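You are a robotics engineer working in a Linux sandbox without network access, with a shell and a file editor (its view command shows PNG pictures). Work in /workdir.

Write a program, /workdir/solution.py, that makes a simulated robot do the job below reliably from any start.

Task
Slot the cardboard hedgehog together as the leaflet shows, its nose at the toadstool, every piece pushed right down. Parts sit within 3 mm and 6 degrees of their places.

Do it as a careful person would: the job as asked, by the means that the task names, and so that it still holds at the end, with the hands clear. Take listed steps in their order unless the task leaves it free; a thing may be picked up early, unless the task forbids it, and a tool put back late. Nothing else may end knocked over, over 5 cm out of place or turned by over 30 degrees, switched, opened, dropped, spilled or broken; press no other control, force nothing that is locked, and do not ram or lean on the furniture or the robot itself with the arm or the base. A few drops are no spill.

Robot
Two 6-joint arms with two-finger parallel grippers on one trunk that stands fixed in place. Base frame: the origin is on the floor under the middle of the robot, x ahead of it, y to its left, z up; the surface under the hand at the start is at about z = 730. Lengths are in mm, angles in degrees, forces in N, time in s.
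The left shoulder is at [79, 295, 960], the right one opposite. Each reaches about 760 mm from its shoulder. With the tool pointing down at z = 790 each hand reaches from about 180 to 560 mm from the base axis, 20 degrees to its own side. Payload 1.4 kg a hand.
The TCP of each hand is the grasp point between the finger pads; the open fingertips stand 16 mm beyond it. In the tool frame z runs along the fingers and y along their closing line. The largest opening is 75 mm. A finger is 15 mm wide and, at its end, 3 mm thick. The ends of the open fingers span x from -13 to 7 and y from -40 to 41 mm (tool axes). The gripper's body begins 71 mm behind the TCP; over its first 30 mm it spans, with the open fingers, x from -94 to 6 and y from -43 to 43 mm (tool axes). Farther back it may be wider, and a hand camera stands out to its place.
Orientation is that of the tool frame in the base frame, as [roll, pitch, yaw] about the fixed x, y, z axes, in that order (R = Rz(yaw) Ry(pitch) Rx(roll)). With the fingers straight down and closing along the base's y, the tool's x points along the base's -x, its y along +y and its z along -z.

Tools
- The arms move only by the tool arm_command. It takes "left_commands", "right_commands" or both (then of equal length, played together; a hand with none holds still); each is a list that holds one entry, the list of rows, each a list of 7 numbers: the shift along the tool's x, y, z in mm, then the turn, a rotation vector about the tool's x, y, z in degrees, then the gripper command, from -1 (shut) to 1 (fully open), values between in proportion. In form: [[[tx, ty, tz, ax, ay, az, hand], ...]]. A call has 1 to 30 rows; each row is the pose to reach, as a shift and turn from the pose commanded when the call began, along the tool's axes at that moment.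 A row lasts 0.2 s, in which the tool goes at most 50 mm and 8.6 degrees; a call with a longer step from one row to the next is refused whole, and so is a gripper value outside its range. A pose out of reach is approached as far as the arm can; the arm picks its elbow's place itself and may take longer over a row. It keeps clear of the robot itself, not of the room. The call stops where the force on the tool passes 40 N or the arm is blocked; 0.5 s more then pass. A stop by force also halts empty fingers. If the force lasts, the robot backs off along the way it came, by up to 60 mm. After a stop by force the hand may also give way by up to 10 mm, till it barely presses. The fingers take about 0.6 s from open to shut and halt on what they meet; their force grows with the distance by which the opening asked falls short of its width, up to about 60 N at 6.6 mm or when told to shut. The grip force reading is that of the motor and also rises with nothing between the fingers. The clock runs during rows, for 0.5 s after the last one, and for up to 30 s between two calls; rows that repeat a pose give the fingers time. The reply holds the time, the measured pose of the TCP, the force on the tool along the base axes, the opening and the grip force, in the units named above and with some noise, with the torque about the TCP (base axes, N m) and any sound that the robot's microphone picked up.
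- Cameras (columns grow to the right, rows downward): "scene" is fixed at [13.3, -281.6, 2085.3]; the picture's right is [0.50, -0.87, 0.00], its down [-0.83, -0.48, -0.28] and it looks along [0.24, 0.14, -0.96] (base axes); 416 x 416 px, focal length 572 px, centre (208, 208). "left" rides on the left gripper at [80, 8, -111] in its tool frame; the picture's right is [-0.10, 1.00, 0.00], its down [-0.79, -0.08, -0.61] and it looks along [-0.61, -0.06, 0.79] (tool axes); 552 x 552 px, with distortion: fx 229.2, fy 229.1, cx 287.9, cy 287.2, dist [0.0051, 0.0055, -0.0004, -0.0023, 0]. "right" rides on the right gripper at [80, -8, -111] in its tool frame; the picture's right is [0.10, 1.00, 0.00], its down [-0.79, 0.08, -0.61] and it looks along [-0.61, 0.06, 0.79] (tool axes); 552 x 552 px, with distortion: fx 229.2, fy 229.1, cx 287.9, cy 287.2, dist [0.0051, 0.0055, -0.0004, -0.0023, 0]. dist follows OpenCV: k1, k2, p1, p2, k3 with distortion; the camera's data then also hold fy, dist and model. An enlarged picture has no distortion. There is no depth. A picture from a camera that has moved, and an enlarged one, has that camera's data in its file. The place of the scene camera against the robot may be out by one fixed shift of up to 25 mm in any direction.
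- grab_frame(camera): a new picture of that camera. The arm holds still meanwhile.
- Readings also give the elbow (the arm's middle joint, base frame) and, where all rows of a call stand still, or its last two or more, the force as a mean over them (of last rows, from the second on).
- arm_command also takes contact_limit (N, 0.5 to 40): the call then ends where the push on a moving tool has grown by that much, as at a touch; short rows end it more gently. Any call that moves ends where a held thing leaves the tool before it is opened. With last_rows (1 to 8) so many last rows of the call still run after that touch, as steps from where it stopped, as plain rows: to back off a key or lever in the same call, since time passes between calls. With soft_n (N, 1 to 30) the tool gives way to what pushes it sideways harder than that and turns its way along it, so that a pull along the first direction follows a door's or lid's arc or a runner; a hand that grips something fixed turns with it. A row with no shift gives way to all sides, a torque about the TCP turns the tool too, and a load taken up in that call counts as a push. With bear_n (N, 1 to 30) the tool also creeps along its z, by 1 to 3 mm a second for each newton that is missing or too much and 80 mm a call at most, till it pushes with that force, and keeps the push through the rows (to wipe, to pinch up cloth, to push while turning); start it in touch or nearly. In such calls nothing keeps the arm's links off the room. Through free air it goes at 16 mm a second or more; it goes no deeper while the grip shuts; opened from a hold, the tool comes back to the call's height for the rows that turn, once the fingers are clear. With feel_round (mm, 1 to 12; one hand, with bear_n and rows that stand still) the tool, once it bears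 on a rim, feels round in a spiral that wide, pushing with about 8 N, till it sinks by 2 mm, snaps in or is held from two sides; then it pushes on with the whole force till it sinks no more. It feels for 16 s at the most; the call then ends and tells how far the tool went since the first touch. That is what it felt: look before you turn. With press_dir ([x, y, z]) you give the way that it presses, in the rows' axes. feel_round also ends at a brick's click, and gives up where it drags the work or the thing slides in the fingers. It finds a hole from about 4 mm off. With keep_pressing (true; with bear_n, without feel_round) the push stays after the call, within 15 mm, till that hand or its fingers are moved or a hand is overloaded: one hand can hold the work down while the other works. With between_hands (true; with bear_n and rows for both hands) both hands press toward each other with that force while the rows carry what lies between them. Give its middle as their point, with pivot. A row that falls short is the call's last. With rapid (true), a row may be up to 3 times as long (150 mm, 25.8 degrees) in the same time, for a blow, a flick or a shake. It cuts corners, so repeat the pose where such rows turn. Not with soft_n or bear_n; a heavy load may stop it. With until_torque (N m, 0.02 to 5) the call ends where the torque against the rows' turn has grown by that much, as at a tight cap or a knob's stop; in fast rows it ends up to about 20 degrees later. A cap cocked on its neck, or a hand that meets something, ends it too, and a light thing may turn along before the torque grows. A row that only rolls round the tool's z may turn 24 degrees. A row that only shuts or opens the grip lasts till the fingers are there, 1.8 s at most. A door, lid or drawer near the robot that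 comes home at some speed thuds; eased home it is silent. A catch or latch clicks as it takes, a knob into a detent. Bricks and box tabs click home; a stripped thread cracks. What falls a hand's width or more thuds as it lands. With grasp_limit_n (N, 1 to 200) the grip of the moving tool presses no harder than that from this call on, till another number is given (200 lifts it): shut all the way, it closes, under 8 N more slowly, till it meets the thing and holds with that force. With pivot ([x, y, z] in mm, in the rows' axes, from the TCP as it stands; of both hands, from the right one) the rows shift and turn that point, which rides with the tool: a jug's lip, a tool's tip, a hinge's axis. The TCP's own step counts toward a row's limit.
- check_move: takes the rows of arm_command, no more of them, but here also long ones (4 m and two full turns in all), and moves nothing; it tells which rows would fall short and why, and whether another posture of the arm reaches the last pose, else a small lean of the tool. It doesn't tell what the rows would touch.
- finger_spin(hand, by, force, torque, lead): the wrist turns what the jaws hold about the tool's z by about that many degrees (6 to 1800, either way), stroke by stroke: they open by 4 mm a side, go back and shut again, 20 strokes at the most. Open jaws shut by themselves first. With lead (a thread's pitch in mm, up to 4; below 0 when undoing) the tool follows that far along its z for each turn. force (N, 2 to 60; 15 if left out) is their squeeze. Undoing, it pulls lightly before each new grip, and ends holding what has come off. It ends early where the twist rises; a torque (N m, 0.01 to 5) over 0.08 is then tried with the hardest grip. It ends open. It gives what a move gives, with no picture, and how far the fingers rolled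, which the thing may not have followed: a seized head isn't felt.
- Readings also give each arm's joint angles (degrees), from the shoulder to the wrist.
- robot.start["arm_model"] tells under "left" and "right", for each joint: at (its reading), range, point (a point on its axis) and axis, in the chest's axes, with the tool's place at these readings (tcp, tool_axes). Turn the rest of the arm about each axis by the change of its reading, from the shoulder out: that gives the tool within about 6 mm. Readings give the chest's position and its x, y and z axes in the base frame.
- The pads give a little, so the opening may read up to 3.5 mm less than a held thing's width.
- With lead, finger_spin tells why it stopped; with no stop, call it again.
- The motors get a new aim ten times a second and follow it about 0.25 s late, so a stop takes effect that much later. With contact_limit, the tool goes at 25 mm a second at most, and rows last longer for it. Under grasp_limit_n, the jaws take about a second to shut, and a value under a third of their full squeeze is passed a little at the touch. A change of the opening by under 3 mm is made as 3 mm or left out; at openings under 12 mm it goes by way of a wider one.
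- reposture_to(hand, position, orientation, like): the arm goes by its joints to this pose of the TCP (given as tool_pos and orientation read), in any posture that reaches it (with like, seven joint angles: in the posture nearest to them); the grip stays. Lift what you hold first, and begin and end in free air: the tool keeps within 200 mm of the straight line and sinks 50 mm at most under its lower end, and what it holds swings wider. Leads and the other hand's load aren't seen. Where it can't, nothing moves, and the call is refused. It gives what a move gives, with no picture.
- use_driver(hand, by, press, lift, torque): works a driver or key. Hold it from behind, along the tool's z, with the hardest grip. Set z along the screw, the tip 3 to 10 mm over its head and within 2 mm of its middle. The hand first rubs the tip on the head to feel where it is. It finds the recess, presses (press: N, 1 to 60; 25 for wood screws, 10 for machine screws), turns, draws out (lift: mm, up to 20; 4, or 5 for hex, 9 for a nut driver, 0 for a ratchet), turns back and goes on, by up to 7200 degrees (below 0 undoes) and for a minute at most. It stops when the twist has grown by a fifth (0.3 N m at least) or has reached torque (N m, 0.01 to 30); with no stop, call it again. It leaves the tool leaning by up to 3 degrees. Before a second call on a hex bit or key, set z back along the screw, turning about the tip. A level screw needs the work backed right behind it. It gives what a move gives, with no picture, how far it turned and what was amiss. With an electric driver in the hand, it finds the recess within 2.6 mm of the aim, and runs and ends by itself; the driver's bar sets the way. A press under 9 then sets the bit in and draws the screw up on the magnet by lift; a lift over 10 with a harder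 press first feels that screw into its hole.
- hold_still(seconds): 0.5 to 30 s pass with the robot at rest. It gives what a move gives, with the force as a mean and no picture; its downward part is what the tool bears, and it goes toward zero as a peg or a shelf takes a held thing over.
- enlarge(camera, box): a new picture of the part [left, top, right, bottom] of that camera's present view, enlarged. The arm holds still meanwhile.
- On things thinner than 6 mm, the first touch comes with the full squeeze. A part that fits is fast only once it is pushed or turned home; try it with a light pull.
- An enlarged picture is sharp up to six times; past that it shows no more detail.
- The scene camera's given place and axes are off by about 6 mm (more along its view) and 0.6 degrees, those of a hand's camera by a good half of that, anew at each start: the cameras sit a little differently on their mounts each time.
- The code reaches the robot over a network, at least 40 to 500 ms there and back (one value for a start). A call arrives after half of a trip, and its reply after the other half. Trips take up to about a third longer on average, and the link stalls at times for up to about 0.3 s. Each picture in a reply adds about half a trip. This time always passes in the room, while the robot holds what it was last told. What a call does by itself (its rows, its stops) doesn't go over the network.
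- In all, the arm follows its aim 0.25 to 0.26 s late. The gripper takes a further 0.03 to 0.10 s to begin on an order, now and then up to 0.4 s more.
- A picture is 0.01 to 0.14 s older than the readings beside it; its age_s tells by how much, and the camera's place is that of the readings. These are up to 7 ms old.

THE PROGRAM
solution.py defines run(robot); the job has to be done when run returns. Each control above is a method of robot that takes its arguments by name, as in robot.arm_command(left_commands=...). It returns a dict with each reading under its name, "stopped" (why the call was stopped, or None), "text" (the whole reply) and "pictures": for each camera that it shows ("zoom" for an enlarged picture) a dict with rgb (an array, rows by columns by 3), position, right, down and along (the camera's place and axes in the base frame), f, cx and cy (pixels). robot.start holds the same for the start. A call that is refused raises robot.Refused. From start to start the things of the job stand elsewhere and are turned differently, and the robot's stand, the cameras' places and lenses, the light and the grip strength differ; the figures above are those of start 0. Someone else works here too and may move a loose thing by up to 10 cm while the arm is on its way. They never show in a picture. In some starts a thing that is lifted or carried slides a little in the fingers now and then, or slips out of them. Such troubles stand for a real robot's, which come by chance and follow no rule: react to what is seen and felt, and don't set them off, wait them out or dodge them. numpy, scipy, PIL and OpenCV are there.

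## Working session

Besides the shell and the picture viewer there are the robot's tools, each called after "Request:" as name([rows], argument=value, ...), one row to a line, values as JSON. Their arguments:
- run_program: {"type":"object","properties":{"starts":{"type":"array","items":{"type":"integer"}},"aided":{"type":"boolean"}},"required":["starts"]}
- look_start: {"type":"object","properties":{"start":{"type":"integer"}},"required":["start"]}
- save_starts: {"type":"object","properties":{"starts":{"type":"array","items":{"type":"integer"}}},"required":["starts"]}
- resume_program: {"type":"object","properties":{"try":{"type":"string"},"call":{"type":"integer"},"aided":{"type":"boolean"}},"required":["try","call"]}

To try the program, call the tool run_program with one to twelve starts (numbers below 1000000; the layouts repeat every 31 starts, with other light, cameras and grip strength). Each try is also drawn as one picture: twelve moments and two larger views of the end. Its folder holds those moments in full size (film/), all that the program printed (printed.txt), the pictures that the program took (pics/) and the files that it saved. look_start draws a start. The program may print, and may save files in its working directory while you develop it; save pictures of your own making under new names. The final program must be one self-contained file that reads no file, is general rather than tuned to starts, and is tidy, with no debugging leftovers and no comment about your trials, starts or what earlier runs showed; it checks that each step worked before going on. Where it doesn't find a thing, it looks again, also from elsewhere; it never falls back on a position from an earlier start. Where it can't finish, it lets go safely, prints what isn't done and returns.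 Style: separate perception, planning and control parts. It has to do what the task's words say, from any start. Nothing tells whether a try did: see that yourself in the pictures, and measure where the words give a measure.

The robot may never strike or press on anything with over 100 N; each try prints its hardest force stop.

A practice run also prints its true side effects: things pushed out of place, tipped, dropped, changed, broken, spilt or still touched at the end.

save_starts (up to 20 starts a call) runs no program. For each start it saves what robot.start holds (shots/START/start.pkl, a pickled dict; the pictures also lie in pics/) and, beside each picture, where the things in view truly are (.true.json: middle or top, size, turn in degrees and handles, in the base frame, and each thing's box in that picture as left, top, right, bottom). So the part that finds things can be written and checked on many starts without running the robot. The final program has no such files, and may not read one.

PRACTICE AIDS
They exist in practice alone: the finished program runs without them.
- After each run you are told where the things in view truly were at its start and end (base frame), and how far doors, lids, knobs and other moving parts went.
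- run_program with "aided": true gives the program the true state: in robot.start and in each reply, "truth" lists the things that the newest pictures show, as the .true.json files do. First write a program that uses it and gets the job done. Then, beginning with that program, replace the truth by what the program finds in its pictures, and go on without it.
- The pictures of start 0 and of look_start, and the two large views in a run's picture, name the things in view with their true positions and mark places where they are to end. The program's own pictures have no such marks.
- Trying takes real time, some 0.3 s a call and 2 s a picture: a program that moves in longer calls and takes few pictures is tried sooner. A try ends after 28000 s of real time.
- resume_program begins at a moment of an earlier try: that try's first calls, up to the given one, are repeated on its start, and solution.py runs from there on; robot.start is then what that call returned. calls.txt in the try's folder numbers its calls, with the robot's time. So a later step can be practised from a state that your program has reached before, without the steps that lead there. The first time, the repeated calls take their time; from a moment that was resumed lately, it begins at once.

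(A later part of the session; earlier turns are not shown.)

Request:
run_program(starts=[102,93,123,105,193,301,302,303,304,305,306,307])

```text
start 102: the program ran to its end; ended at 977 s after 577 calls; force stops 0; side effects: none; picture: runs/033_start102/film.png
truly, at the start (base frame, mm): leg arch middle [500.0, 260.0, 778.0], turned -90.0 degrees; leg arch middle [500.0, -360.0, 778.0], turned -90.0 degrees; hedgehog flank middle [350.0, -43.0, 773.0], turned -90.0 degrees; hedgehog flank middle [295.0, -43.0, 773.0], turned -90.0 degrees; yellow spiny rib middle [500.0, 170.0, 777.0], turned -90.0 degrees; orange spiny rib middle [500.0, 125.0, 781.0], turned -90.0 degrees; red spiny rib middle [335.0, 215.0, 785.0], turned -90.0 degrees; brown spiny rib middle [335.0, 125.0, 788.0], turned -90.0 degrees; brown spiny rib middle [335.0, -315.0, 788.0], turned -90.0 degrees; red spiny rib middle [335.0, -225.0, 785.0], turned -90.0 degrees; orange spiny rib middle [500.0, -270.0, 781.0], turned -90.0 degrees; yellow spiny rib middle [335.0, -270.0, 777.0], turned -90.0 degrees; ear piece middle [500.0, 215.0, 775.0], turned -90.0 degrees; nose piece middle [500.0, -225.0, 767.0], turned -90.0 degrees; card apple middle [335.0, -360.0, 783.0], turned 0.0 degrees; card toadstool middle [335.0, 260.0, 776.0], turned 0.0 degrees
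truly, at the end (base frame, mm): leg arch middle [475.0, -4.0, 785.0], turned -90.0 degrees; leg arch middle [475.0, -119.0, 785.0], turned -90.0 degrees; hedgehog flank middle [486.0, -42.0, 813.0], turned -90.0 degrees; hedgehog flank middle [464.0, -42.0, 813.0], turned -90.0 degrees; yellow spiny rib middle [475.0, 8.0, 832.0], turned -90.0 degrees; orange spiny rib middle [475.0, -15.0, 836.0], turned -90.0 degrees; red spiny rib middle [475.0, -38.0, 840.0], turned -90.0 degrees; brown spiny rib middle [474.0, -61.0, 844.0], turned -90.0 degrees; brown spiny rib middle [474.0, -84.0, 844.0], turned -90.0 degrees; red spiny rib middle [474.0, -107.0, 840.0], turned -90.0 degrees; orange spiny rib middle [475.0, -130.0, 836.0], turned -90.0 degrees; yellow spiny rib middle [475.0, -153.0, 832.0], turned -90.0 degrees; ear piece middle [475.0, 31.0, 833.0], turned -90.0 degrees; nose piece middle [475.0, 74.0, 814.0], turned -90.0 degrees; card apple middle [474.0, -72.0, 885.0], turned 90.0 degrees; card toadstool middle [428.0, 63.0, 783.0], turned -90.0 degrees
The hedgehog is complete.

start 93: the program ran to its end; ended at 927 s after 594 calls; force stops 0; side effects: none; picture: runs/033_start93/film.png
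truly, at the start (base frame, mm): leg arch middle [450.0, 210.0, 778.0], turned -90.0 degrees; leg arch middle [450.0, -410.0, 778.0], turned -90.0 degrees; hedgehog flank middle [300.0, -93.0, 773.0], turned -90.0 degrees; hedgehog flank middle [245.0, -93.0, 773.0], turned -90.0 degrees; yellow spiny rib middle [450.0, 120.0, 777.0], turned -90.0 degrees; orange spiny rib middle [450.0, 75.0, 781.0], turned -90.0 degrees; red spiny rib middle [285.0, 165.0, 785.0], turned -90.0 degrees; brown spiny rib middle [285.0, 75.0, 788.0], turned -90.0 degrees; brown spiny rib middle [285.0, -365.0, 788.0], turned -90.0 degrees; red spiny rib middle [285.0, -275.0, 785.0], turned -90.0 degrees; orange spiny rib middle [450.0, -320.0, 781.0], turned -90.0 degrees; yellow spiny rib middle [285.0, -320.0, 777.0], turned -90.0 degrees; ear piece middle [450.0, 165.0, 775.0], turned -90.0 degrees; nose piece middle [450.0, -275.0, 767.0], turned -90.0 degrees; card apple middle [285.0, -410.0, 783.0], turned 0.0 degrees; card toadstool middle [285.0, 210.0, 776.0], turned 0.0 degrees
truly, at the end (base frame, mm): leg arch middle [425.0, -54.0, 785.0], turned -90.0 degrees; leg arch middle [424.0, -169.0, 785.0], turned -90.0 degrees; hedgehog flank middle [414.0, -92.0, 813.0], turned -90.0 degrees; hedgehog flank middle [436.0, -92.0, 813.0], turned -90.0 degrees; yellow spiny rib middle [425.0, -42.0, 832.0], turned -90.0 degrees; orange spiny rib middle [425.0, -65.0, 836.0], turned -90.0 degrees; red spiny rib middle [424.0, -157.0, 840.0], turned -90.0 degrees; brown spiny rib middle [424.0, -111.0, 844.0], turned -90.0 degrees; brown spiny rib middle [424.0, -134.0, 844.0], turned -90.0 degrees; red spiny rib middle [425.0, -88.0, 840.0], turned -90.0 degrees; orange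 spiny rib middle [424.0, -180.0, 836.0], turned -90.0 degrees; yellow spiny rib middle [424.0, -203.0, 832.0], turned -90.0 degrees; ear piece middle [425.0, -19.0, 833.0], turned -91.0 degrees; nose piece middle [426.0, 25.0, 814.0], turned -89.0 degrees; card apple middle [424.0, -122.0, 885.0], turned -90.0 degrees; card toadstool middle [378.0, 12.0, 783.0], turned -90.0 degrees
The hedgehog is complete.

start 123: the program ran to its end; ended at 987 s after 583 calls; force stops 0; side effects: none; picture: runs/033_start123/film.png
truly, at the start (base frame, mm): leg arch middle [450.0, 360.0, 778.0], turned -90.0 degrees; leg arch middle [450.0, -260.0, 778.0], turned -90.0 degrees; hedgehog flank middle [300.0, 57.0, 773.0], turned -90.0 degrees; hedgehog flank middle [245.0, 57.0, 773.0], turned -90.0 degrees; yellow spiny rib middle [450.0, 270.0, 777.0], turned -90.0 degrees; orange spiny rib middle [450.0, 225.0, 781.0], turned -90.0 degrees; red spiny rib middle [285.0, 315.0, 785.0], turned -90.0 degrees; brown spiny rib middle [285.0, 225.0, 788.0], turned -90.0 degrees; brown spiny rib middle [285.0, -215.0, 788.0], turned -90.0 degrees; red spiny rib middle [285.0, -125.0, 785.0], turned -90.0 degrees; orange spiny rib middle [450.0, -170.0, 781.0], turned -90.0 degrees; yellow spiny rib middle [285.0, -170.0, 777.0], turned -90.0 degrees; ear piece middle [450.0, 315.0, 775.0], turned -90.0 degrees; nose piece middle [450.0, -125.0, 767.0], turned -90.0 degrees; card apple middle [285.0, -260.0, 783.0], turned 0.0 degrees; card toadstool middle [285.0, 360.0, 776.0], turned 0.0 degrees
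truly, at the end (base frame, mm): leg arch middle [425.0, 96.0, 785.0], turned -90.0 degrees; leg arch middle [425.0, -19.0, 785.0], turned -90.0 degrees; hedgehog flank middle [414.0, 57.0, 813.0], turned -90.0 degrees; hedgehog flank middle [436.0, 57.0, 813.0], turned -90.0 degrees; yellow spiny rib middle [425.0, 107.0, 832.0], turned -90.0 degrees; orange spiny rib middle [425.0, 84.0, 836.0], turned -90.0 degrees; red spiny rib middle [425.0, 62.0, 840.0], turned -90.0 degrees; brown spiny rib middle [425.0, 39.0, 844.0], turned -90.0 degrees; brown spiny rib middle [425.0, 16.0, 844.0], turned -90.0 degrees; red spiny rib middle [425.0, -8.0, 840.0], turned -90.0 degrees; orange spiny rib middle [425.0, -31.0, 836.0], turned -90.0 degrees; yellow spiny rib middle [425.0, -53.0, 832.0], turned -90.0 degrees; ear piece middle [425.0, 131.0, 833.0], turned -90.0 degrees; nose piece middle [425.0, 174.0, 814.0], turned -90.0 degrees; card apple middle [425.0, 27.0, 885.0], turned 90.0 degrees; card toadstool middle [378.0, 162.0, 783.0], turned 90.0 degrees
The hedgehog is complete.

start 105: the program ran to its end; ended at 835 s after 591 calls; force stops 0; side effects: none; picture: runs/033_start105/film.png
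truly, at the start (base frame, mm): leg arch middle [500.0, 360.0, 778.0], turned -90.0 degrees; leg arch middle [500.0, -260.0, 778.0], turned -90.0 degrees; hedgehog flank middle [350.0, 57.0, 773.0], turned -90.0 degrees; hedgehog flank middle [295.0, 57.0, 773.0], turned -90.0 degrees; yellow spiny rib middle [500.0, 270.0, 777.0], turned -90.0 degrees; orange spiny rib middle [500.0, 225.0, 781.0], turned -90.0 degrees; red spiny rib middle [335.0, 315.0, 785.0], turned -90.0 degrees; brown spiny rib middle [335.0, 225.0, 788.0], turned -90.0 degrees; brown spiny rib middle [335.0, -215.0, 788.0], turned -90.0 degrees; red spiny rib middle [335.0, -125.0, 785.0], turned -90.0 degrees; orange spiny rib middle [500.0, -170.0, 781.0], turned -90.0 degrees; yellow spiny rib middle [335.0, -170.0, 777.0], turned -90.0 degrees; ear piece middle [500.0, 315.0, 775.0], turned -90.0 degrees; nose piece middle [500.0, -125.0, 767.0], turned -90.0 degrees; card apple middle [335.0, -260.0, 783.0], turned 0.0 degrees; card toadstool middle [335.0, 360.0, 776.0], turned 0.0 degrees
truly, at the end (base frame, mm): leg arch middle [474.0, 96.0, 785.0], turned -90.0 degrees; leg arch middle [474.0, -19.0, 785.0], turned -90.0 degrees; hedgehog flank middle [485.0, 57.0, 813.0], turned -90.0 degrees; hedgehog flank middle [463.0, 57.0, 813.0], turned -90.0 degrees; yellow spiny rib middle [474.0, 107.0, 832.0], turned -90.0 degrees; orange spiny rib middle [474.0, 85.0, 836.0], turned -90.0 degrees; red spiny rib middle [474.0, 62.0, 840.0], turned -90.0 degrees; brown spiny rib middle [474.0, 39.0, 844.0], turned -90.0 degrees; brown spiny rib middle [474.0, 16.0, 844.0], turned -90.0 degrees; red spiny rib middle [474.0, -8.0, 840.0], turned -90.0 degrees; orange spiny rib middle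 [474.0, -30.0, 836.0], turned -90.0 degrees; yellow spiny rib middle [474.0, -54.0, 832.0], turned -90.0 degrees; ear piece middle [474.0, 130.0, 833.0], turned -90.0 degrees; nose piece middle [474.0, 174.0, 814.0], turned -89.0 degrees; card apple middle [474.0, 27.0, 885.0], turned 90.0 degrees; card toadstool middle [428.0, 162.0, 783.0], turned 91.0 degrees
The hedgehog is complete.

start 193: the program ran to its end; ended at 792 s after 578 calls; force stops 0; side effects: none; picture: runs/033_start193/film.png
truly, at the start (base frame, mm): leg arch middle [500.0, 310.0, 778.0], turned -90.0 degrees; leg arch middle [500.0, -310.0, 778.0], turned -90.0 degrees; hedgehog flank middle [350.0, 7.0, 773.0], turned -90.0 degrees; hedgehog flank middle [295.0, 7.0, 773.0], turned -90.0 degrees; yellow spiny rib middle [500.0, 220.0, 777.0], turned -90.0 degrees; orange spiny rib middle [500.0, 175.0, 781.0], turned -90.0 degrees; red spiny rib middle [335.0, 265.0, 785.0], turned -90.0 degrees; brown spiny rib middle [335.0, 175.0, 788.0], turned -90.0 degrees; brown spiny rib middle [335.0, -265.0, 788.0], turned -90.0 degrees; red spiny rib middle [335.0, -175.0, 785.0], turned -90.0 degrees; orange spiny rib middle [500.0, -220.0, 781.0], turned -90.0 degrees; yellow spiny rib middle [335.0, -220.0, 777.0], turned -90.0 degrees; ear piece middle [500.0, 265.0, 775.0], turned -90.0 degrees; nose piece middle [500.0, -175.0, 767.0], turned -90.0 degrees; card apple middle [335.0, -310.0, 783.0], turned 0.0 degrees; card toadstool middle [335.0, 310.0, 776.0], turned 0.0 degrees
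truly, at the end (base frame, mm): leg arch middle [474.0, 46.0, 785.0], turned -90.0 degrees; leg arch middle [475.0, -69.0, 785.0], turned -90.0 degrees; hedgehog flank middle [485.0, 7.0, 813.0], turned -90.0 degrees; hedgehog flank middle [463.0, 7.0, 813.0], turned -90.0 degrees; yellow spiny rib middle [474.0, 57.0, 832.0], turned -90.0 degrees; orange spiny rib middle [474.0, 35.0, 836.0], turned -90.0 degrees; red spiny rib middle [474.0, 12.0, 840.0], turned -90.0 degrees; brown spiny rib middle [474.0, -11.0, 844.0], turned -90.0 degrees; brown spiny rib middle [474.0, -34.0, 844.0], turned -90.0 degrees; red spiny rib middle [475.0, -57.0, 840.0], turned -90.0 degrees; orange spiny rib middle [475.0, -80.0, 836.0], turned -90.0 degrees; yellow spiny rib middle [475.0, -104.0, 832.0], turned -90.0 degrees; ear piece middle [474.0, 81.0, 833.0], turned -90.0 degrees; nose piece middle [474.0, 124.0, 814.0], turned -90.0 degrees; card apple middle [474.0, -23.0, 885.0], turned 90.0 degrees; card toadstool middle [428.0, 112.0, 783.0], turned 90.0 degrees
The hedgehog is complete.

start 301: the program ran to its end; ended at 1002 s after 709 calls; force stops 0; side effects: none; picture: runs/033_start301/film.png
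truly, at the start (base frame, mm): leg arch middle [450.0, 260.0, 778.0], turned -90.0 degrees; leg arch middle [450.0, -360.0, 778.0], turned -90.0 degrees; hedgehog flank middle [300.0, -43.0, 773.0], turned -90.0 degrees; hedgehog flank middle [245.0, -43.0, 773.0], turned -90.0 degrees; yellow spiny rib middle [450.0, 170.0, 777.0], turned -90.0 degrees; orange spiny rib middle [450.0, 125.0, 781.0], turned -90.0 degrees; red spiny rib middle [285.0, 215.0, 785.0], turned -90.0 degrees; brown spiny rib middle [285.0, 125.0, 788.0], turned -90.0 degrees; brown spiny rib middle [285.0, -315.0, 788.0], turned -90.0 degrees; red spiny rib middle [285.0, -225.0, 785.0], turned -90.0 degrees; orange spiny rib middle [450.0, -270.0, 781.0], turned -90.0 degrees; yellow spiny rib middle [285.0, -270.0, 777.0], turned -90.0 degrees; ear piece middle [450.0, 215.0, 775.0], turned -90.0 degrees; nose piece middle [450.0, -225.0, 767.0], turned -90.0 degrees; card apple middle [285.0, -360.0, 783.0], turned 0.0 degrees; card toadstool middle [285.0, 260.0, 776.0], turned 0.0 degrees
truly, at the end (base frame, mm): leg arch middle [425.0, -4.0, 785.0], turned -90.0 degrees; leg arch middle [425.0, -119.0, 785.0], turned -90.0 degrees; hedgehog flank middle [414.0, -43.0, 813.0], turned -90.0 degrees; hedgehog flank middle [436.0, -43.0, 813.0], turned -90.0 degrees; yellow spiny rib middle [425.0, 8.0, 832.0], turned -90.0 degrees; orange spiny rib middle [425.0, -15.0, 836.0], turned -90.0 degrees; red spiny rib middle [425.0, -38.0, 840.0], turned -90.0 degrees; brown spiny rib middle [425.0, -61.0, 844.0], turned -90.0 degrees; brown spiny rib middle [425.0, -84.0, 844.0], turned -90.0 degrees; red spiny rib middle [425.0, -107.0, 840.0], turned -90.0 degrees; orange spiny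 rib middle [425.0, -130.0, 836.0], turned -90.0 degrees; yellow spiny rib middle [425.0, -153.0, 832.0], turned -90.0 degrees; ear piece middle [425.0, 31.0, 833.0], turned -90.0 degrees; nose piece middle [425.0, 74.0, 814.0], turned -90.0 degrees; card apple middle [425.0, -73.0, 885.0], turned 90.0 degrees; card toadstool middle [378.0, 62.0, 783.0], turned -90.0 degrees
Trying again, because the flank won't go in.
The hedgehog is complete.

start 302: the program ran to its end; ended at 780 s after 581 calls; force stops 0; side effects: none; picture: runs/033_start302/film.png
truly, at the start (base frame, mm): leg arch middle [500.0, 260.0, 778.0], turned -90.0 degrees; leg arch middle [500.0, -360.0, 778.0], turned -90.0 degrees; hedgehog flank middle [350.0, -43.0, 773.0], turned -90.0 degrees; hedgehog flank middle [295.0, -43.0, 773.0], turned -90.0 degrees; yellow spiny rib middle [500.0, 170.0, 777.0], turned -90.0 degrees; orange spiny rib middle [500.0, 125.0, 781.0], turned -90.0 degrees; red spiny rib middle [335.0, 215.0, 785.0], turned -90.0 degrees; brown spiny rib middle [335.0, 125.0, 788.0], turned -90.0 degrees; brown spiny rib middle [335.0, -315.0, 788.0], turned -90.0 degrees; red spiny rib middle [335.0, -225.0, 785.0], turned -90.0 degrees; orange spiny rib middle [500.0, -270.0, 781.0], turned -90.0 degrees; yellow spiny rib middle [335.0, -270.0, 777.0], turned -90.0 degrees; ear piece middle [500.0, 215.0, 775.0], turned -90.0 degrees; nose piece middle [500.0, -225.0, 767.0], turned -90.0 degrees; card apple middle [335.0, -360.0, 783.0], turned 0.0 degrees; card toadstool middle [335.0, 260.0, 776.0], turned 0.0 degrees
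truly, at the end (base frame, mm): leg arch middle [475.0, -4.0, 785.0], turned -90.0 degrees; leg arch middle [475.0, -119.0, 785.0], turned -90.0 degrees; hedgehog flank middle [486.0, -43.0, 813.0], turned -90.0 degrees; hedgehog flank middle [464.0, -43.0, 813.0], turned -90.0 degrees; yellow spiny rib middle [474.0, 8.0, 832.0], turned -90.0 degrees; orange spiny rib middle [474.0, -15.0, 836.0], turned -90.0 degrees; red spiny rib middle [474.0, -38.0, 840.0], turned -90.0 degrees; brown spiny rib middle [474.0, -61.0, 844.0], turned -90.0 degrees; brown spiny rib middle [475.0, -84.0, 844.0], turned -90.0 degrees; red spiny rib middle [474.0, -107.0, 840.0], turned -90.0 degrees; orange spiny rib middle [474.0, -130.0, 836.0], turned -90.0 degrees; yellow spiny rib middle [474.0, -153.0, 832.0], turned -90.0 degrees; ear piece middle [475.0, 31.0, 833.0], turned -90.0 degrees; nose piece middle [475.0, 74.0, 814.0], turned -90.0 degrees; card apple middle [474.0, -73.0, 885.0], turned 90.0 degrees; card toadstool middle [429.0, 62.0, 783.0], turned -90.0 degrees
The hedgehog is complete.

start 303: the program ran to its end; ended at 1296 s after 744 calls; force stops 0; side effects: none; picture: runs/033_start303/film.png
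truly, at the start (base frame, mm): leg arch middle [550.0, 310.0, 778.0], turned -90.0 degrees; leg arch middle [550.0, -310.0, 778.0], turned -90.0 degrees; hedgehog flank middle [400.0, 7.0, 773.0], turned -90.0 degrees; hedgehog flank middle [345.0, 7.0, 773.0], turned -90.0 degrees; yellow spiny rib middle [550.0, 220.0, 777.0], turned -90.0 degrees; orange spiny rib middle [550.0, 175.0, 781.0], turned -90.0 degrees; red spiny rib middle [385.0, 265.0, 785.0], turned -90.0 degrees; brown spiny rib middle [385.0, 175.0, 788.0], turned -90.0 degrees; brown spiny rib middle [385.0, -265.0, 788.0], turned -90.0 degrees; red spiny rib middle [385.0, -175.0, 785.0], turned -90.0 degrees; orange spiny rib middle [550.0, -220.0, 781.0], turned -90.0 degrees; yellow spiny rib middle [385.0, -220.0, 777.0], turned -90.0 degrees; ear piece middle [550.0, 265.0, 775.0], turned -90.0 degrees; nose piece middle [550.0, -175.0, 767.0], turned -90.0 degrees; card apple middle [385.0, -310.0, 783.0], turned 0.0 degrees; card toadstool middle [385.0, 310.0, 776.0], turned 0.0 degrees
truly, at the end (base frame, mm): leg arch middle [523.0, 47.0, 785.0], turned -90.0 degrees; leg arch middle [523.0, -68.0, 785.0], turned -90.0 degrees; hedgehog flank middle [534.0, 8.0, 813.0], turned -90.0 degrees; hedgehog flank middle [512.0, 8.0, 813.0], turned -90.0 degrees; yellow spiny rib middle [523.0, 58.0, 832.0], turned -90.0 degrees; orange spiny rib middle [523.0, 36.0, 836.0], turned -90.0 degrees; red spiny rib middle [523.0, 12.0, 840.0], turned -90.0 degrees; brown spiny rib middle [523.0, -11.0, 844.0], turned -90.0 degrees; brown spiny rib middle [524.0, -34.0, 844.0], turned -90.0 degrees; red spiny rib middle [524.0, -57.0, 840.0], turned -90.0 degrees; orange spiny rib middle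 [524.0, -80.0, 836.0], turned -90.0 degrees; yellow spiny rib middle [524.0, -103.0, 832.0], turned -89.0 degrees; ear piece middle [523.0, 81.0, 833.0], turned -90.0 degrees; nose piece middle [523.0, 125.0, 814.0], turned -89.0 degrees; card apple middle [523.0, -22.0, 885.0], turned 91.0 degrees; card toadstool middle [476.0, 112.0, 783.0], turned -90.0 degrees
Trying again, because the flank won't go in.
The hedgehog is complete.

start 304: the program ran to its end; ended at 883 s after 583 calls; force stops 0; side effects: none; picture: runs/033_start304/film.png
truly, at the start (base frame, mm): leg arch middle [500.0, 260.0, 778.0], turned -90.0 degrees; leg arch middle [500.0, -360.0, 778.0], turned -90.0 degrees; hedgehog flank middle [350.0, -43.0, 773.0], turned -90.0 degrees; hedgehog flank middle [295.0, -43.0, 773.0], turned -90.0 degrees; yellow spiny rib middle [500.0, 170.0, 777.0], turned -90.0 degrees; orange spiny rib middle [500.0, 125.0, 781.0], turned -90.0 degrees; red spiny rib middle [335.0, 215.0, 785.0], turned -90.0 degrees; brown spiny rib middle [335.0, 125.0, 788.0], turned -90.0 degrees; brown spiny rib middle [335.0, -315.0, 788.0], turned -90.0 degrees; red spiny rib middle [335.0, -225.0, 785.0], turned -90.0 degrees; orange spiny rib middle [500.0, -270.0, 781.0], turned -90.0 degrees; yellow spiny rib middle [335.0, -270.0, 777.0], turned -90.0 degrees; ear piece middle [500.0, 215.0, 775.0], turned -90.0 degrees; nose piece middle [500.0, -225.0, 767.0], turned -90.0 degrees; card apple middle [335.0, -360.0, 783.0], turned 0.0 degrees; card toadstool middle [335.0, 260.0, 776.0], turned 0.0 degrees
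truly, at the end (base frame, mm): leg arch middle [474.0, -3.0, 785.0], turned -90.0 degrees; leg arch middle [474.0, -118.0, 785.0], turned -90.0 degrees; hedgehog flank middle [485.0, -42.0, 813.0], turned -90.0 degrees; hedgehog flank middle [463.0, -42.0, 813.0], turned -90.0 degrees; yellow spiny rib middle [474.0, 8.0, 832.0], turned -90.0 degrees; orange spiny rib middle [474.0, -14.0, 836.0], turned -90.0 degrees; red spiny rib middle [474.0, -38.0, 840.0], turned -90.0 degrees; brown spiny rib middle [474.0, -61.0, 844.0], turned -90.0 degrees; brown spiny rib middle [474.0, -84.0, 844.0], turned -90.0 degrees; red spiny rib middle [474.0, -107.0, 840.0], turned -90.0 degrees; orange spiny rib middle [474.0, -129.0, 836.0], turned -90.0 degrees; yellow spiny rib middle [474.0, -153.0, 832.0], turned -89.0 degrees; ear piece middle [474.0, 31.0, 833.0], turned -90.0 degrees; nose piece middle [474.0, 75.0, 814.0], turned -90.0 degrees; card apple middle [474.0, -72.0, 885.0], turned 90.0 degrees; card toadstool middle [427.0, 63.0, 783.0], turned -89.0 degrees
The hedgehog is complete.

start 305: the program ran to its end; ended at 1138 s after 755 calls; force stops 0; side effects: none; picture: runs/033_start305/film.png
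truly, at the start (base frame, mm): leg arch middle [500.0, 260.0, 778.0], turned -90.0 degrees; leg arch middle [500.0, -360.0, 778.0], turned -90.0 degrees; hedgehog flank middle [350.0, -43.0, 773.0], turned -90.0 degrees; hedgehog flank middle [295.0, -43.0, 773.0], turned -90.0 degrees; yellow spiny rib middle [500.0, 170.0, 777.0], turned -90.0 degrees; orange spiny rib middle [500.0, 125.0, 781.0], turned -90.0 degrees; red spiny rib middle [335.0, 215.0, 785.0], turned -90.0 degrees; brown spiny rib middle [335.0, 125.0, 788.0], turned -90.0 degrees; brown spiny rib middle [335.0, -315.0, 788.0], turned -90.0 degrees; red spiny rib middle [335.0, -225.0, 785.0], turned -90.0 degrees; orange spiny rib middle [500.0, -270.0, 781.0], turned -90.0 degrees; yellow spiny rib middle [335.0, -270.0, 777.0], turned -90.0 degrees; ear piece middle [500.0, 215.0, 775.0], turned -90.0 degrees; nose piece middle [500.0, -225.0, 767.0], turned -90.0 degrees; card apple middle [335.0, -360.0, 783.0], turned 0.0 degrees; card toadstool middle [335.0, 260.0, 776.0], turned 0.0 degrees
truly, at the end (base frame, mm): leg arch middle [475.0, -4.0, 785.0], turned -90.0 degrees; leg arch middle [475.0, -119.0, 785.0], turned -90.0 degrees; hedgehog flank middle [486.0, -43.0, 813.0], turned -90.0 degrees; hedgehog flank middle [464.0, -43.0, 813.0], turned -90.0 degrees; yellow spiny rib middle [474.0, 7.0, 832.0], turned -90.0 degrees; orange spiny rib middle [474.0, -16.0, 836.0], turned -90.0 degrees; red spiny rib middle [475.0, -39.0, 840.0], turned -90.0 degrees; brown spiny rib middle [475.0, -62.0, 844.0], turned -90.0 degrees; brown spiny rib middle [475.0, -85.0, 844.0], turned -90.0 degrees; red spiny rib middle [474.0, -108.0, 840.0], turned -90.0 degrees; orange spiny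 rib middle [474.0, -130.0, 836.0], turned -90.0 degrees; yellow spiny rib middle [474.0, -154.0, 832.0], turned -90.0 degrees; ear piece middle [475.0, 30.0, 833.0], turned -90.0 degrees; nose piece middle [475.0, 74.0, 814.0], turned -90.0 degrees; card apple middle [475.0, -73.0, 885.0], turned 90.0 degrees; card toadstool middle [428.0, 62.0, 783.0], turned -90.0 degrees
Trying again, because the flank won't go in.
The hedgehog is complete.

start 306: the program ran to its end; ended at 964 s after 558 calls; force stops 0; side effects: none; picture: runs/033_start306/film.png
truly, at the start (base frame, mm): leg arch middle [500.0, 260.0, 778.0], turned -90.0 degrees; leg arch middle [500.0, -360.0, 778.0], turned -90.0 degrees; hedgehog flank middle [350.0, -43.0, 773.0], turned -90.0 degrees; hedgehog flank middle [295.0, -43.0, 773.0], turned -90.0 degrees; yellow spiny rib middle [500.0, 170.0, 777.0], turned -90.0 degrees; orange spiny rib middle [500.0, 125.0, 781.0], turned -90.0 degrees; red spiny rib middle [335.0, 215.0, 785.0], turned -90.0 degrees; brown spiny rib middle [335.0, 125.0, 788.0], turned -90.0 degrees; brown spiny rib middle [335.0, -315.0, 788.0], turned -90.0 degrees; red spiny rib middle [335.0, -225.0, 785.0], turned -90.0 degrees; orange spiny rib middle [500.0, -270.0, 781.0], turned -90.0 degrees; yellow spiny rib middle [335.0, -270.0, 777.0], turned -90.0 degrees; ear piece middle [500.0, 215.0, 775.0], turned -90.0 degrees; nose piece middle [500.0, -225.0, 767.0], turned -90.0 degrees; card apple middle [335.0, -360.0, 783.0], turned 0.0 degrees; card toadstool middle [335.0, 260.0, 776.0], turned 0.0 degrees
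truly, at the end (base frame, mm): leg arch middle [475.0, -4.0, 785.0], turned -90.0 degrees; leg arch middle [475.0, -119.0, 785.0], turned -90.0 degrees; hedgehog flank middle [486.0, -43.0, 813.0], turned -90.0 degrees; hedgehog flank middle [464.0, -43.0, 813.0], turned -90.0 degrees; yellow spiny rib middle [474.0, 8.0, 832.0], turned -90.0 degrees; orange spiny rib middle [474.0, -15.0, 836.0], turned -90.0 degrees; red spiny rib middle [474.0, -38.0, 840.0], turned -90.0 degrees; brown spiny rib middle [475.0, -61.0, 844.0], turned -90.0 degrees; brown spiny rib middle [475.0, -84.0, 844.0], turned -90.0 degrees; red spiny rib middle [475.0, -107.0, 840.0], turned -90.0 degrees; orange spiny rib middle [475.0, -130.0, 836.0], turned -90.0 degrees; yellow spiny rib middle [475.0, -153.0, 832.0], turned -89.0 degrees; ear piece middle [475.0, 31.0, 833.0], turned -90.0 degrees; nose piece middle [474.0, 74.0, 814.0], turned -90.0 degrees; card apple middle [475.0, -73.0, 885.0], turned 90.0 degrees; card toadstool middle [429.0, 62.0, 783.0], turned -90.0 degrees
The hedgehog is complete.

start 307: the program ran to its end; ended at 991 s after 616 calls; force stops 0; side effects: none; picture: runs/033_start307/film.png
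truly, at the start (base frame, mm): leg arch middle [450.0, 260.0, 778.0], turned -90.0 degrees; leg arch middle [450.0, -360.0, 778.0], turned -90.0 degrees; hedgehog flank middle [300.0, -43.0, 773.0], turned -90.0 degrees; hedgehog flank middle [245.0, -43.0, 773.0], turned -90.0 degrees; yellow spiny rib middle [450.0, 170.0, 777.0], turned -90.0 degrees; orange spiny rib middle [450.0, 125.0, 781.0], turned -90.0 degrees; red spiny rib middle [285.0, 215.0, 785.0], turned -90.0 degrees; brown spiny rib middle [285.0, 125.0, 788.0], turned -90.0 degrees; brown spiny rib middle [285.0, -315.0, 788.0], turned -90.0 degrees; red spiny rib middle [285.0, -225.0, 785.0], turned -90.0 degrees; orange spiny rib middle [450.0, -270.0, 781.0], turned -90.0 degrees; yellow spiny rib middle [285.0, -270.0, 777.0], turned -90.0 degrees; ear piece middle [450.0, 215.0, 775.0], turned -90.0 degrees; nose piece middle [450.0, -225.0, 767.0], turned -90.0 degrees; card apple middle [285.0, -360.0, 783.0], turned 0.0 degrees; card toadstool middle [285.0, 260.0, 776.0], turned 0.0 degrees
truly, at the end (base frame, mm): leg arch middle [425.0, -4.0, 785.0], turned -90.0 degrees; leg arch middle [425.0, -119.0, 785.0], turned -90.0 degrees; hedgehog flank middle [414.0, -43.0, 813.0], turned -90.0 degrees; hedgehog flank middle [436.0, -43.0, 813.0], turned -90.0 degrees; yellow spiny rib middle [425.0, 8.0, 832.0], turned -90.0 degrees; orange spiny rib middle [425.0, -15.0, 836.0], turned -90.0 degrees; red spiny rib middle [424.0, -38.0, 840.0], turned -90.0 degrees; brown spiny rib middle [424.0, -84.0, 844.0], turned -90.0 degrees; brown spiny rib middle [424.0, -61.0, 844.0], turned -90.0 degrees; red spiny rib middle [424.0, -107.0, 840.0], turned -90.0 degrees; orange spiny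 rib middle [424.0, -130.0, 836.0], turned -90.0 degrees; yellow spiny rib middle [424.0, -153.0, 832.0], turned -91.0 degrees; ear piece middle [425.0, 31.0, 833.0], turned -90.0 degrees; nose piece middle [425.0, 74.0, 814.0], turned -89.0 degrees; card apple middle [424.0, -73.0, 885.0], turned 90.0 degrees; card toadstool middle [378.0, 62.0, 783.0], turned -90.0 degrees
The hedgehog is complete.
```

```bash
cd /workdir && ls dev && wc -l dev/c*.py && python3 dev/an.py 033 | head -100
```

```text
G.pkl
_core.py
an.py
b2.py
b3.py
ba.py
ba1.py
bad.py
base0.py
bl.py
bl2.py
c1_geom.py
c2_kit.py
c3_see.py
c4_plan.py
c5_arm.py
c6_build.py
c7_run.py
camlib.py
ck.py
d1.py
d2.py
d3.py
d3h.py
d4.py
d5.py
d6.py
d7.py
ed.py
fitm.py
g1.py
h.py
hv.py
id1.py
id2.py
kin.py
mk.sh
mont.py
old_arm.py
pl.py
pl2.py
pl3.py
pl4.py
reach.py
res.sh
s1.py
s2.py
show.py
st.py
t1.py
t2.py
t3.py
t4.py
t5.py
t_shapes.py
util.py
v1.py
v2.py
v3.py
v4.py
v5.py
v6.py
v7.py
v8.py
  152 dev/c1_geom.py
  168 dev/c2_kit.py
  451 dev/c3_see.py
  220 dev/c4_plan.py
  215 dev/c5_arm.py
  432 dev/c6_build.py
   17 dev/c7_run.py
   24 dev/camlib.py
   16 dev/ck.py
 1695 total
102 unsound 0 detours 1: 
105 unsound 1 detours 2: take flank left [-0.1 -0.1  0.4 -0.3  0.1  0.1] [0.43]; took nose left [ 2.  -1.1 -3.8  0.1 -0.3 -0.3]
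123 unsound 1 detours 1: 
193 unsound 0 detours 1: 
301 unsound 0 detours 1: take flank right [ 0.3 -2.6  0.3 -3.1  0.3 -0.4] [0.33]; took flank right [-0.7  1.7 -0.8 -0.1  0.2  0.2]; grip flank right [ 9.  -0.3 -0.1 -0.2 -0.2  0. ] [0.47 0.73]; RETRY (flank right); MISHAP the flank won't go in (flank right); take brown rib right [-3.6 -0.1  0.1 -0.1 -0.1 -0. ] [0.6]
302 unsound 0 detours 1: grip nose right [ 1.1 -0.1 -4.3  0.1 -2.6  0.2] [0.75 0.67]
303 unsound 1 detours 1: grip flank right [-0.2 -0.   0.2  0.1  0.1  0.2] [0.71 0.21]; grip flank right [10.5  0.2  0.2  0.5 -0.1  0.1] [0.23 0.53]; grip flank right [13.4  0.2  0.2  0.5 -0.1  0.1] [0.46 0.73]; RETRY (flank right); MISHAP the flank won't go in (flank right); grip flank right [ 4.9  0.   0.3  0.  -0.3 -0. ] [0.58 0.24]
304 unsound 0 detours 1: 
305 unsound 0 detours 1: take flank right [ 2.4 -2.7  0.  -3.6 -0.1 -0.5] [0.27]; took flank right [-0.7  1.8  0.2  0.2  0.1  0.3]; grip flank right [ 8.1 -0.1  1.4 -0.2 -0.8  0.1] [0.42 0.72]; RETRY (flank right); MISHAP the flank won't go in (flank right)
306 unsound 0 detours 0: 
307 unsound 0 detours 3: 
93 unsound 0 detours 2: 
sits 192 [1.5 1.2 1.1 0.7 0.5 0.7 1.  0.9] [0.27 0.23]
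took [[0.6, 0.3, 0.8, 0.1, 0.1, 0.1], [2.0, 1.1, 2.4, 0.4, 0.4, 0.4], [2.8, 1.8, 3.8, 0.6, 0.4, 0.6]]
```

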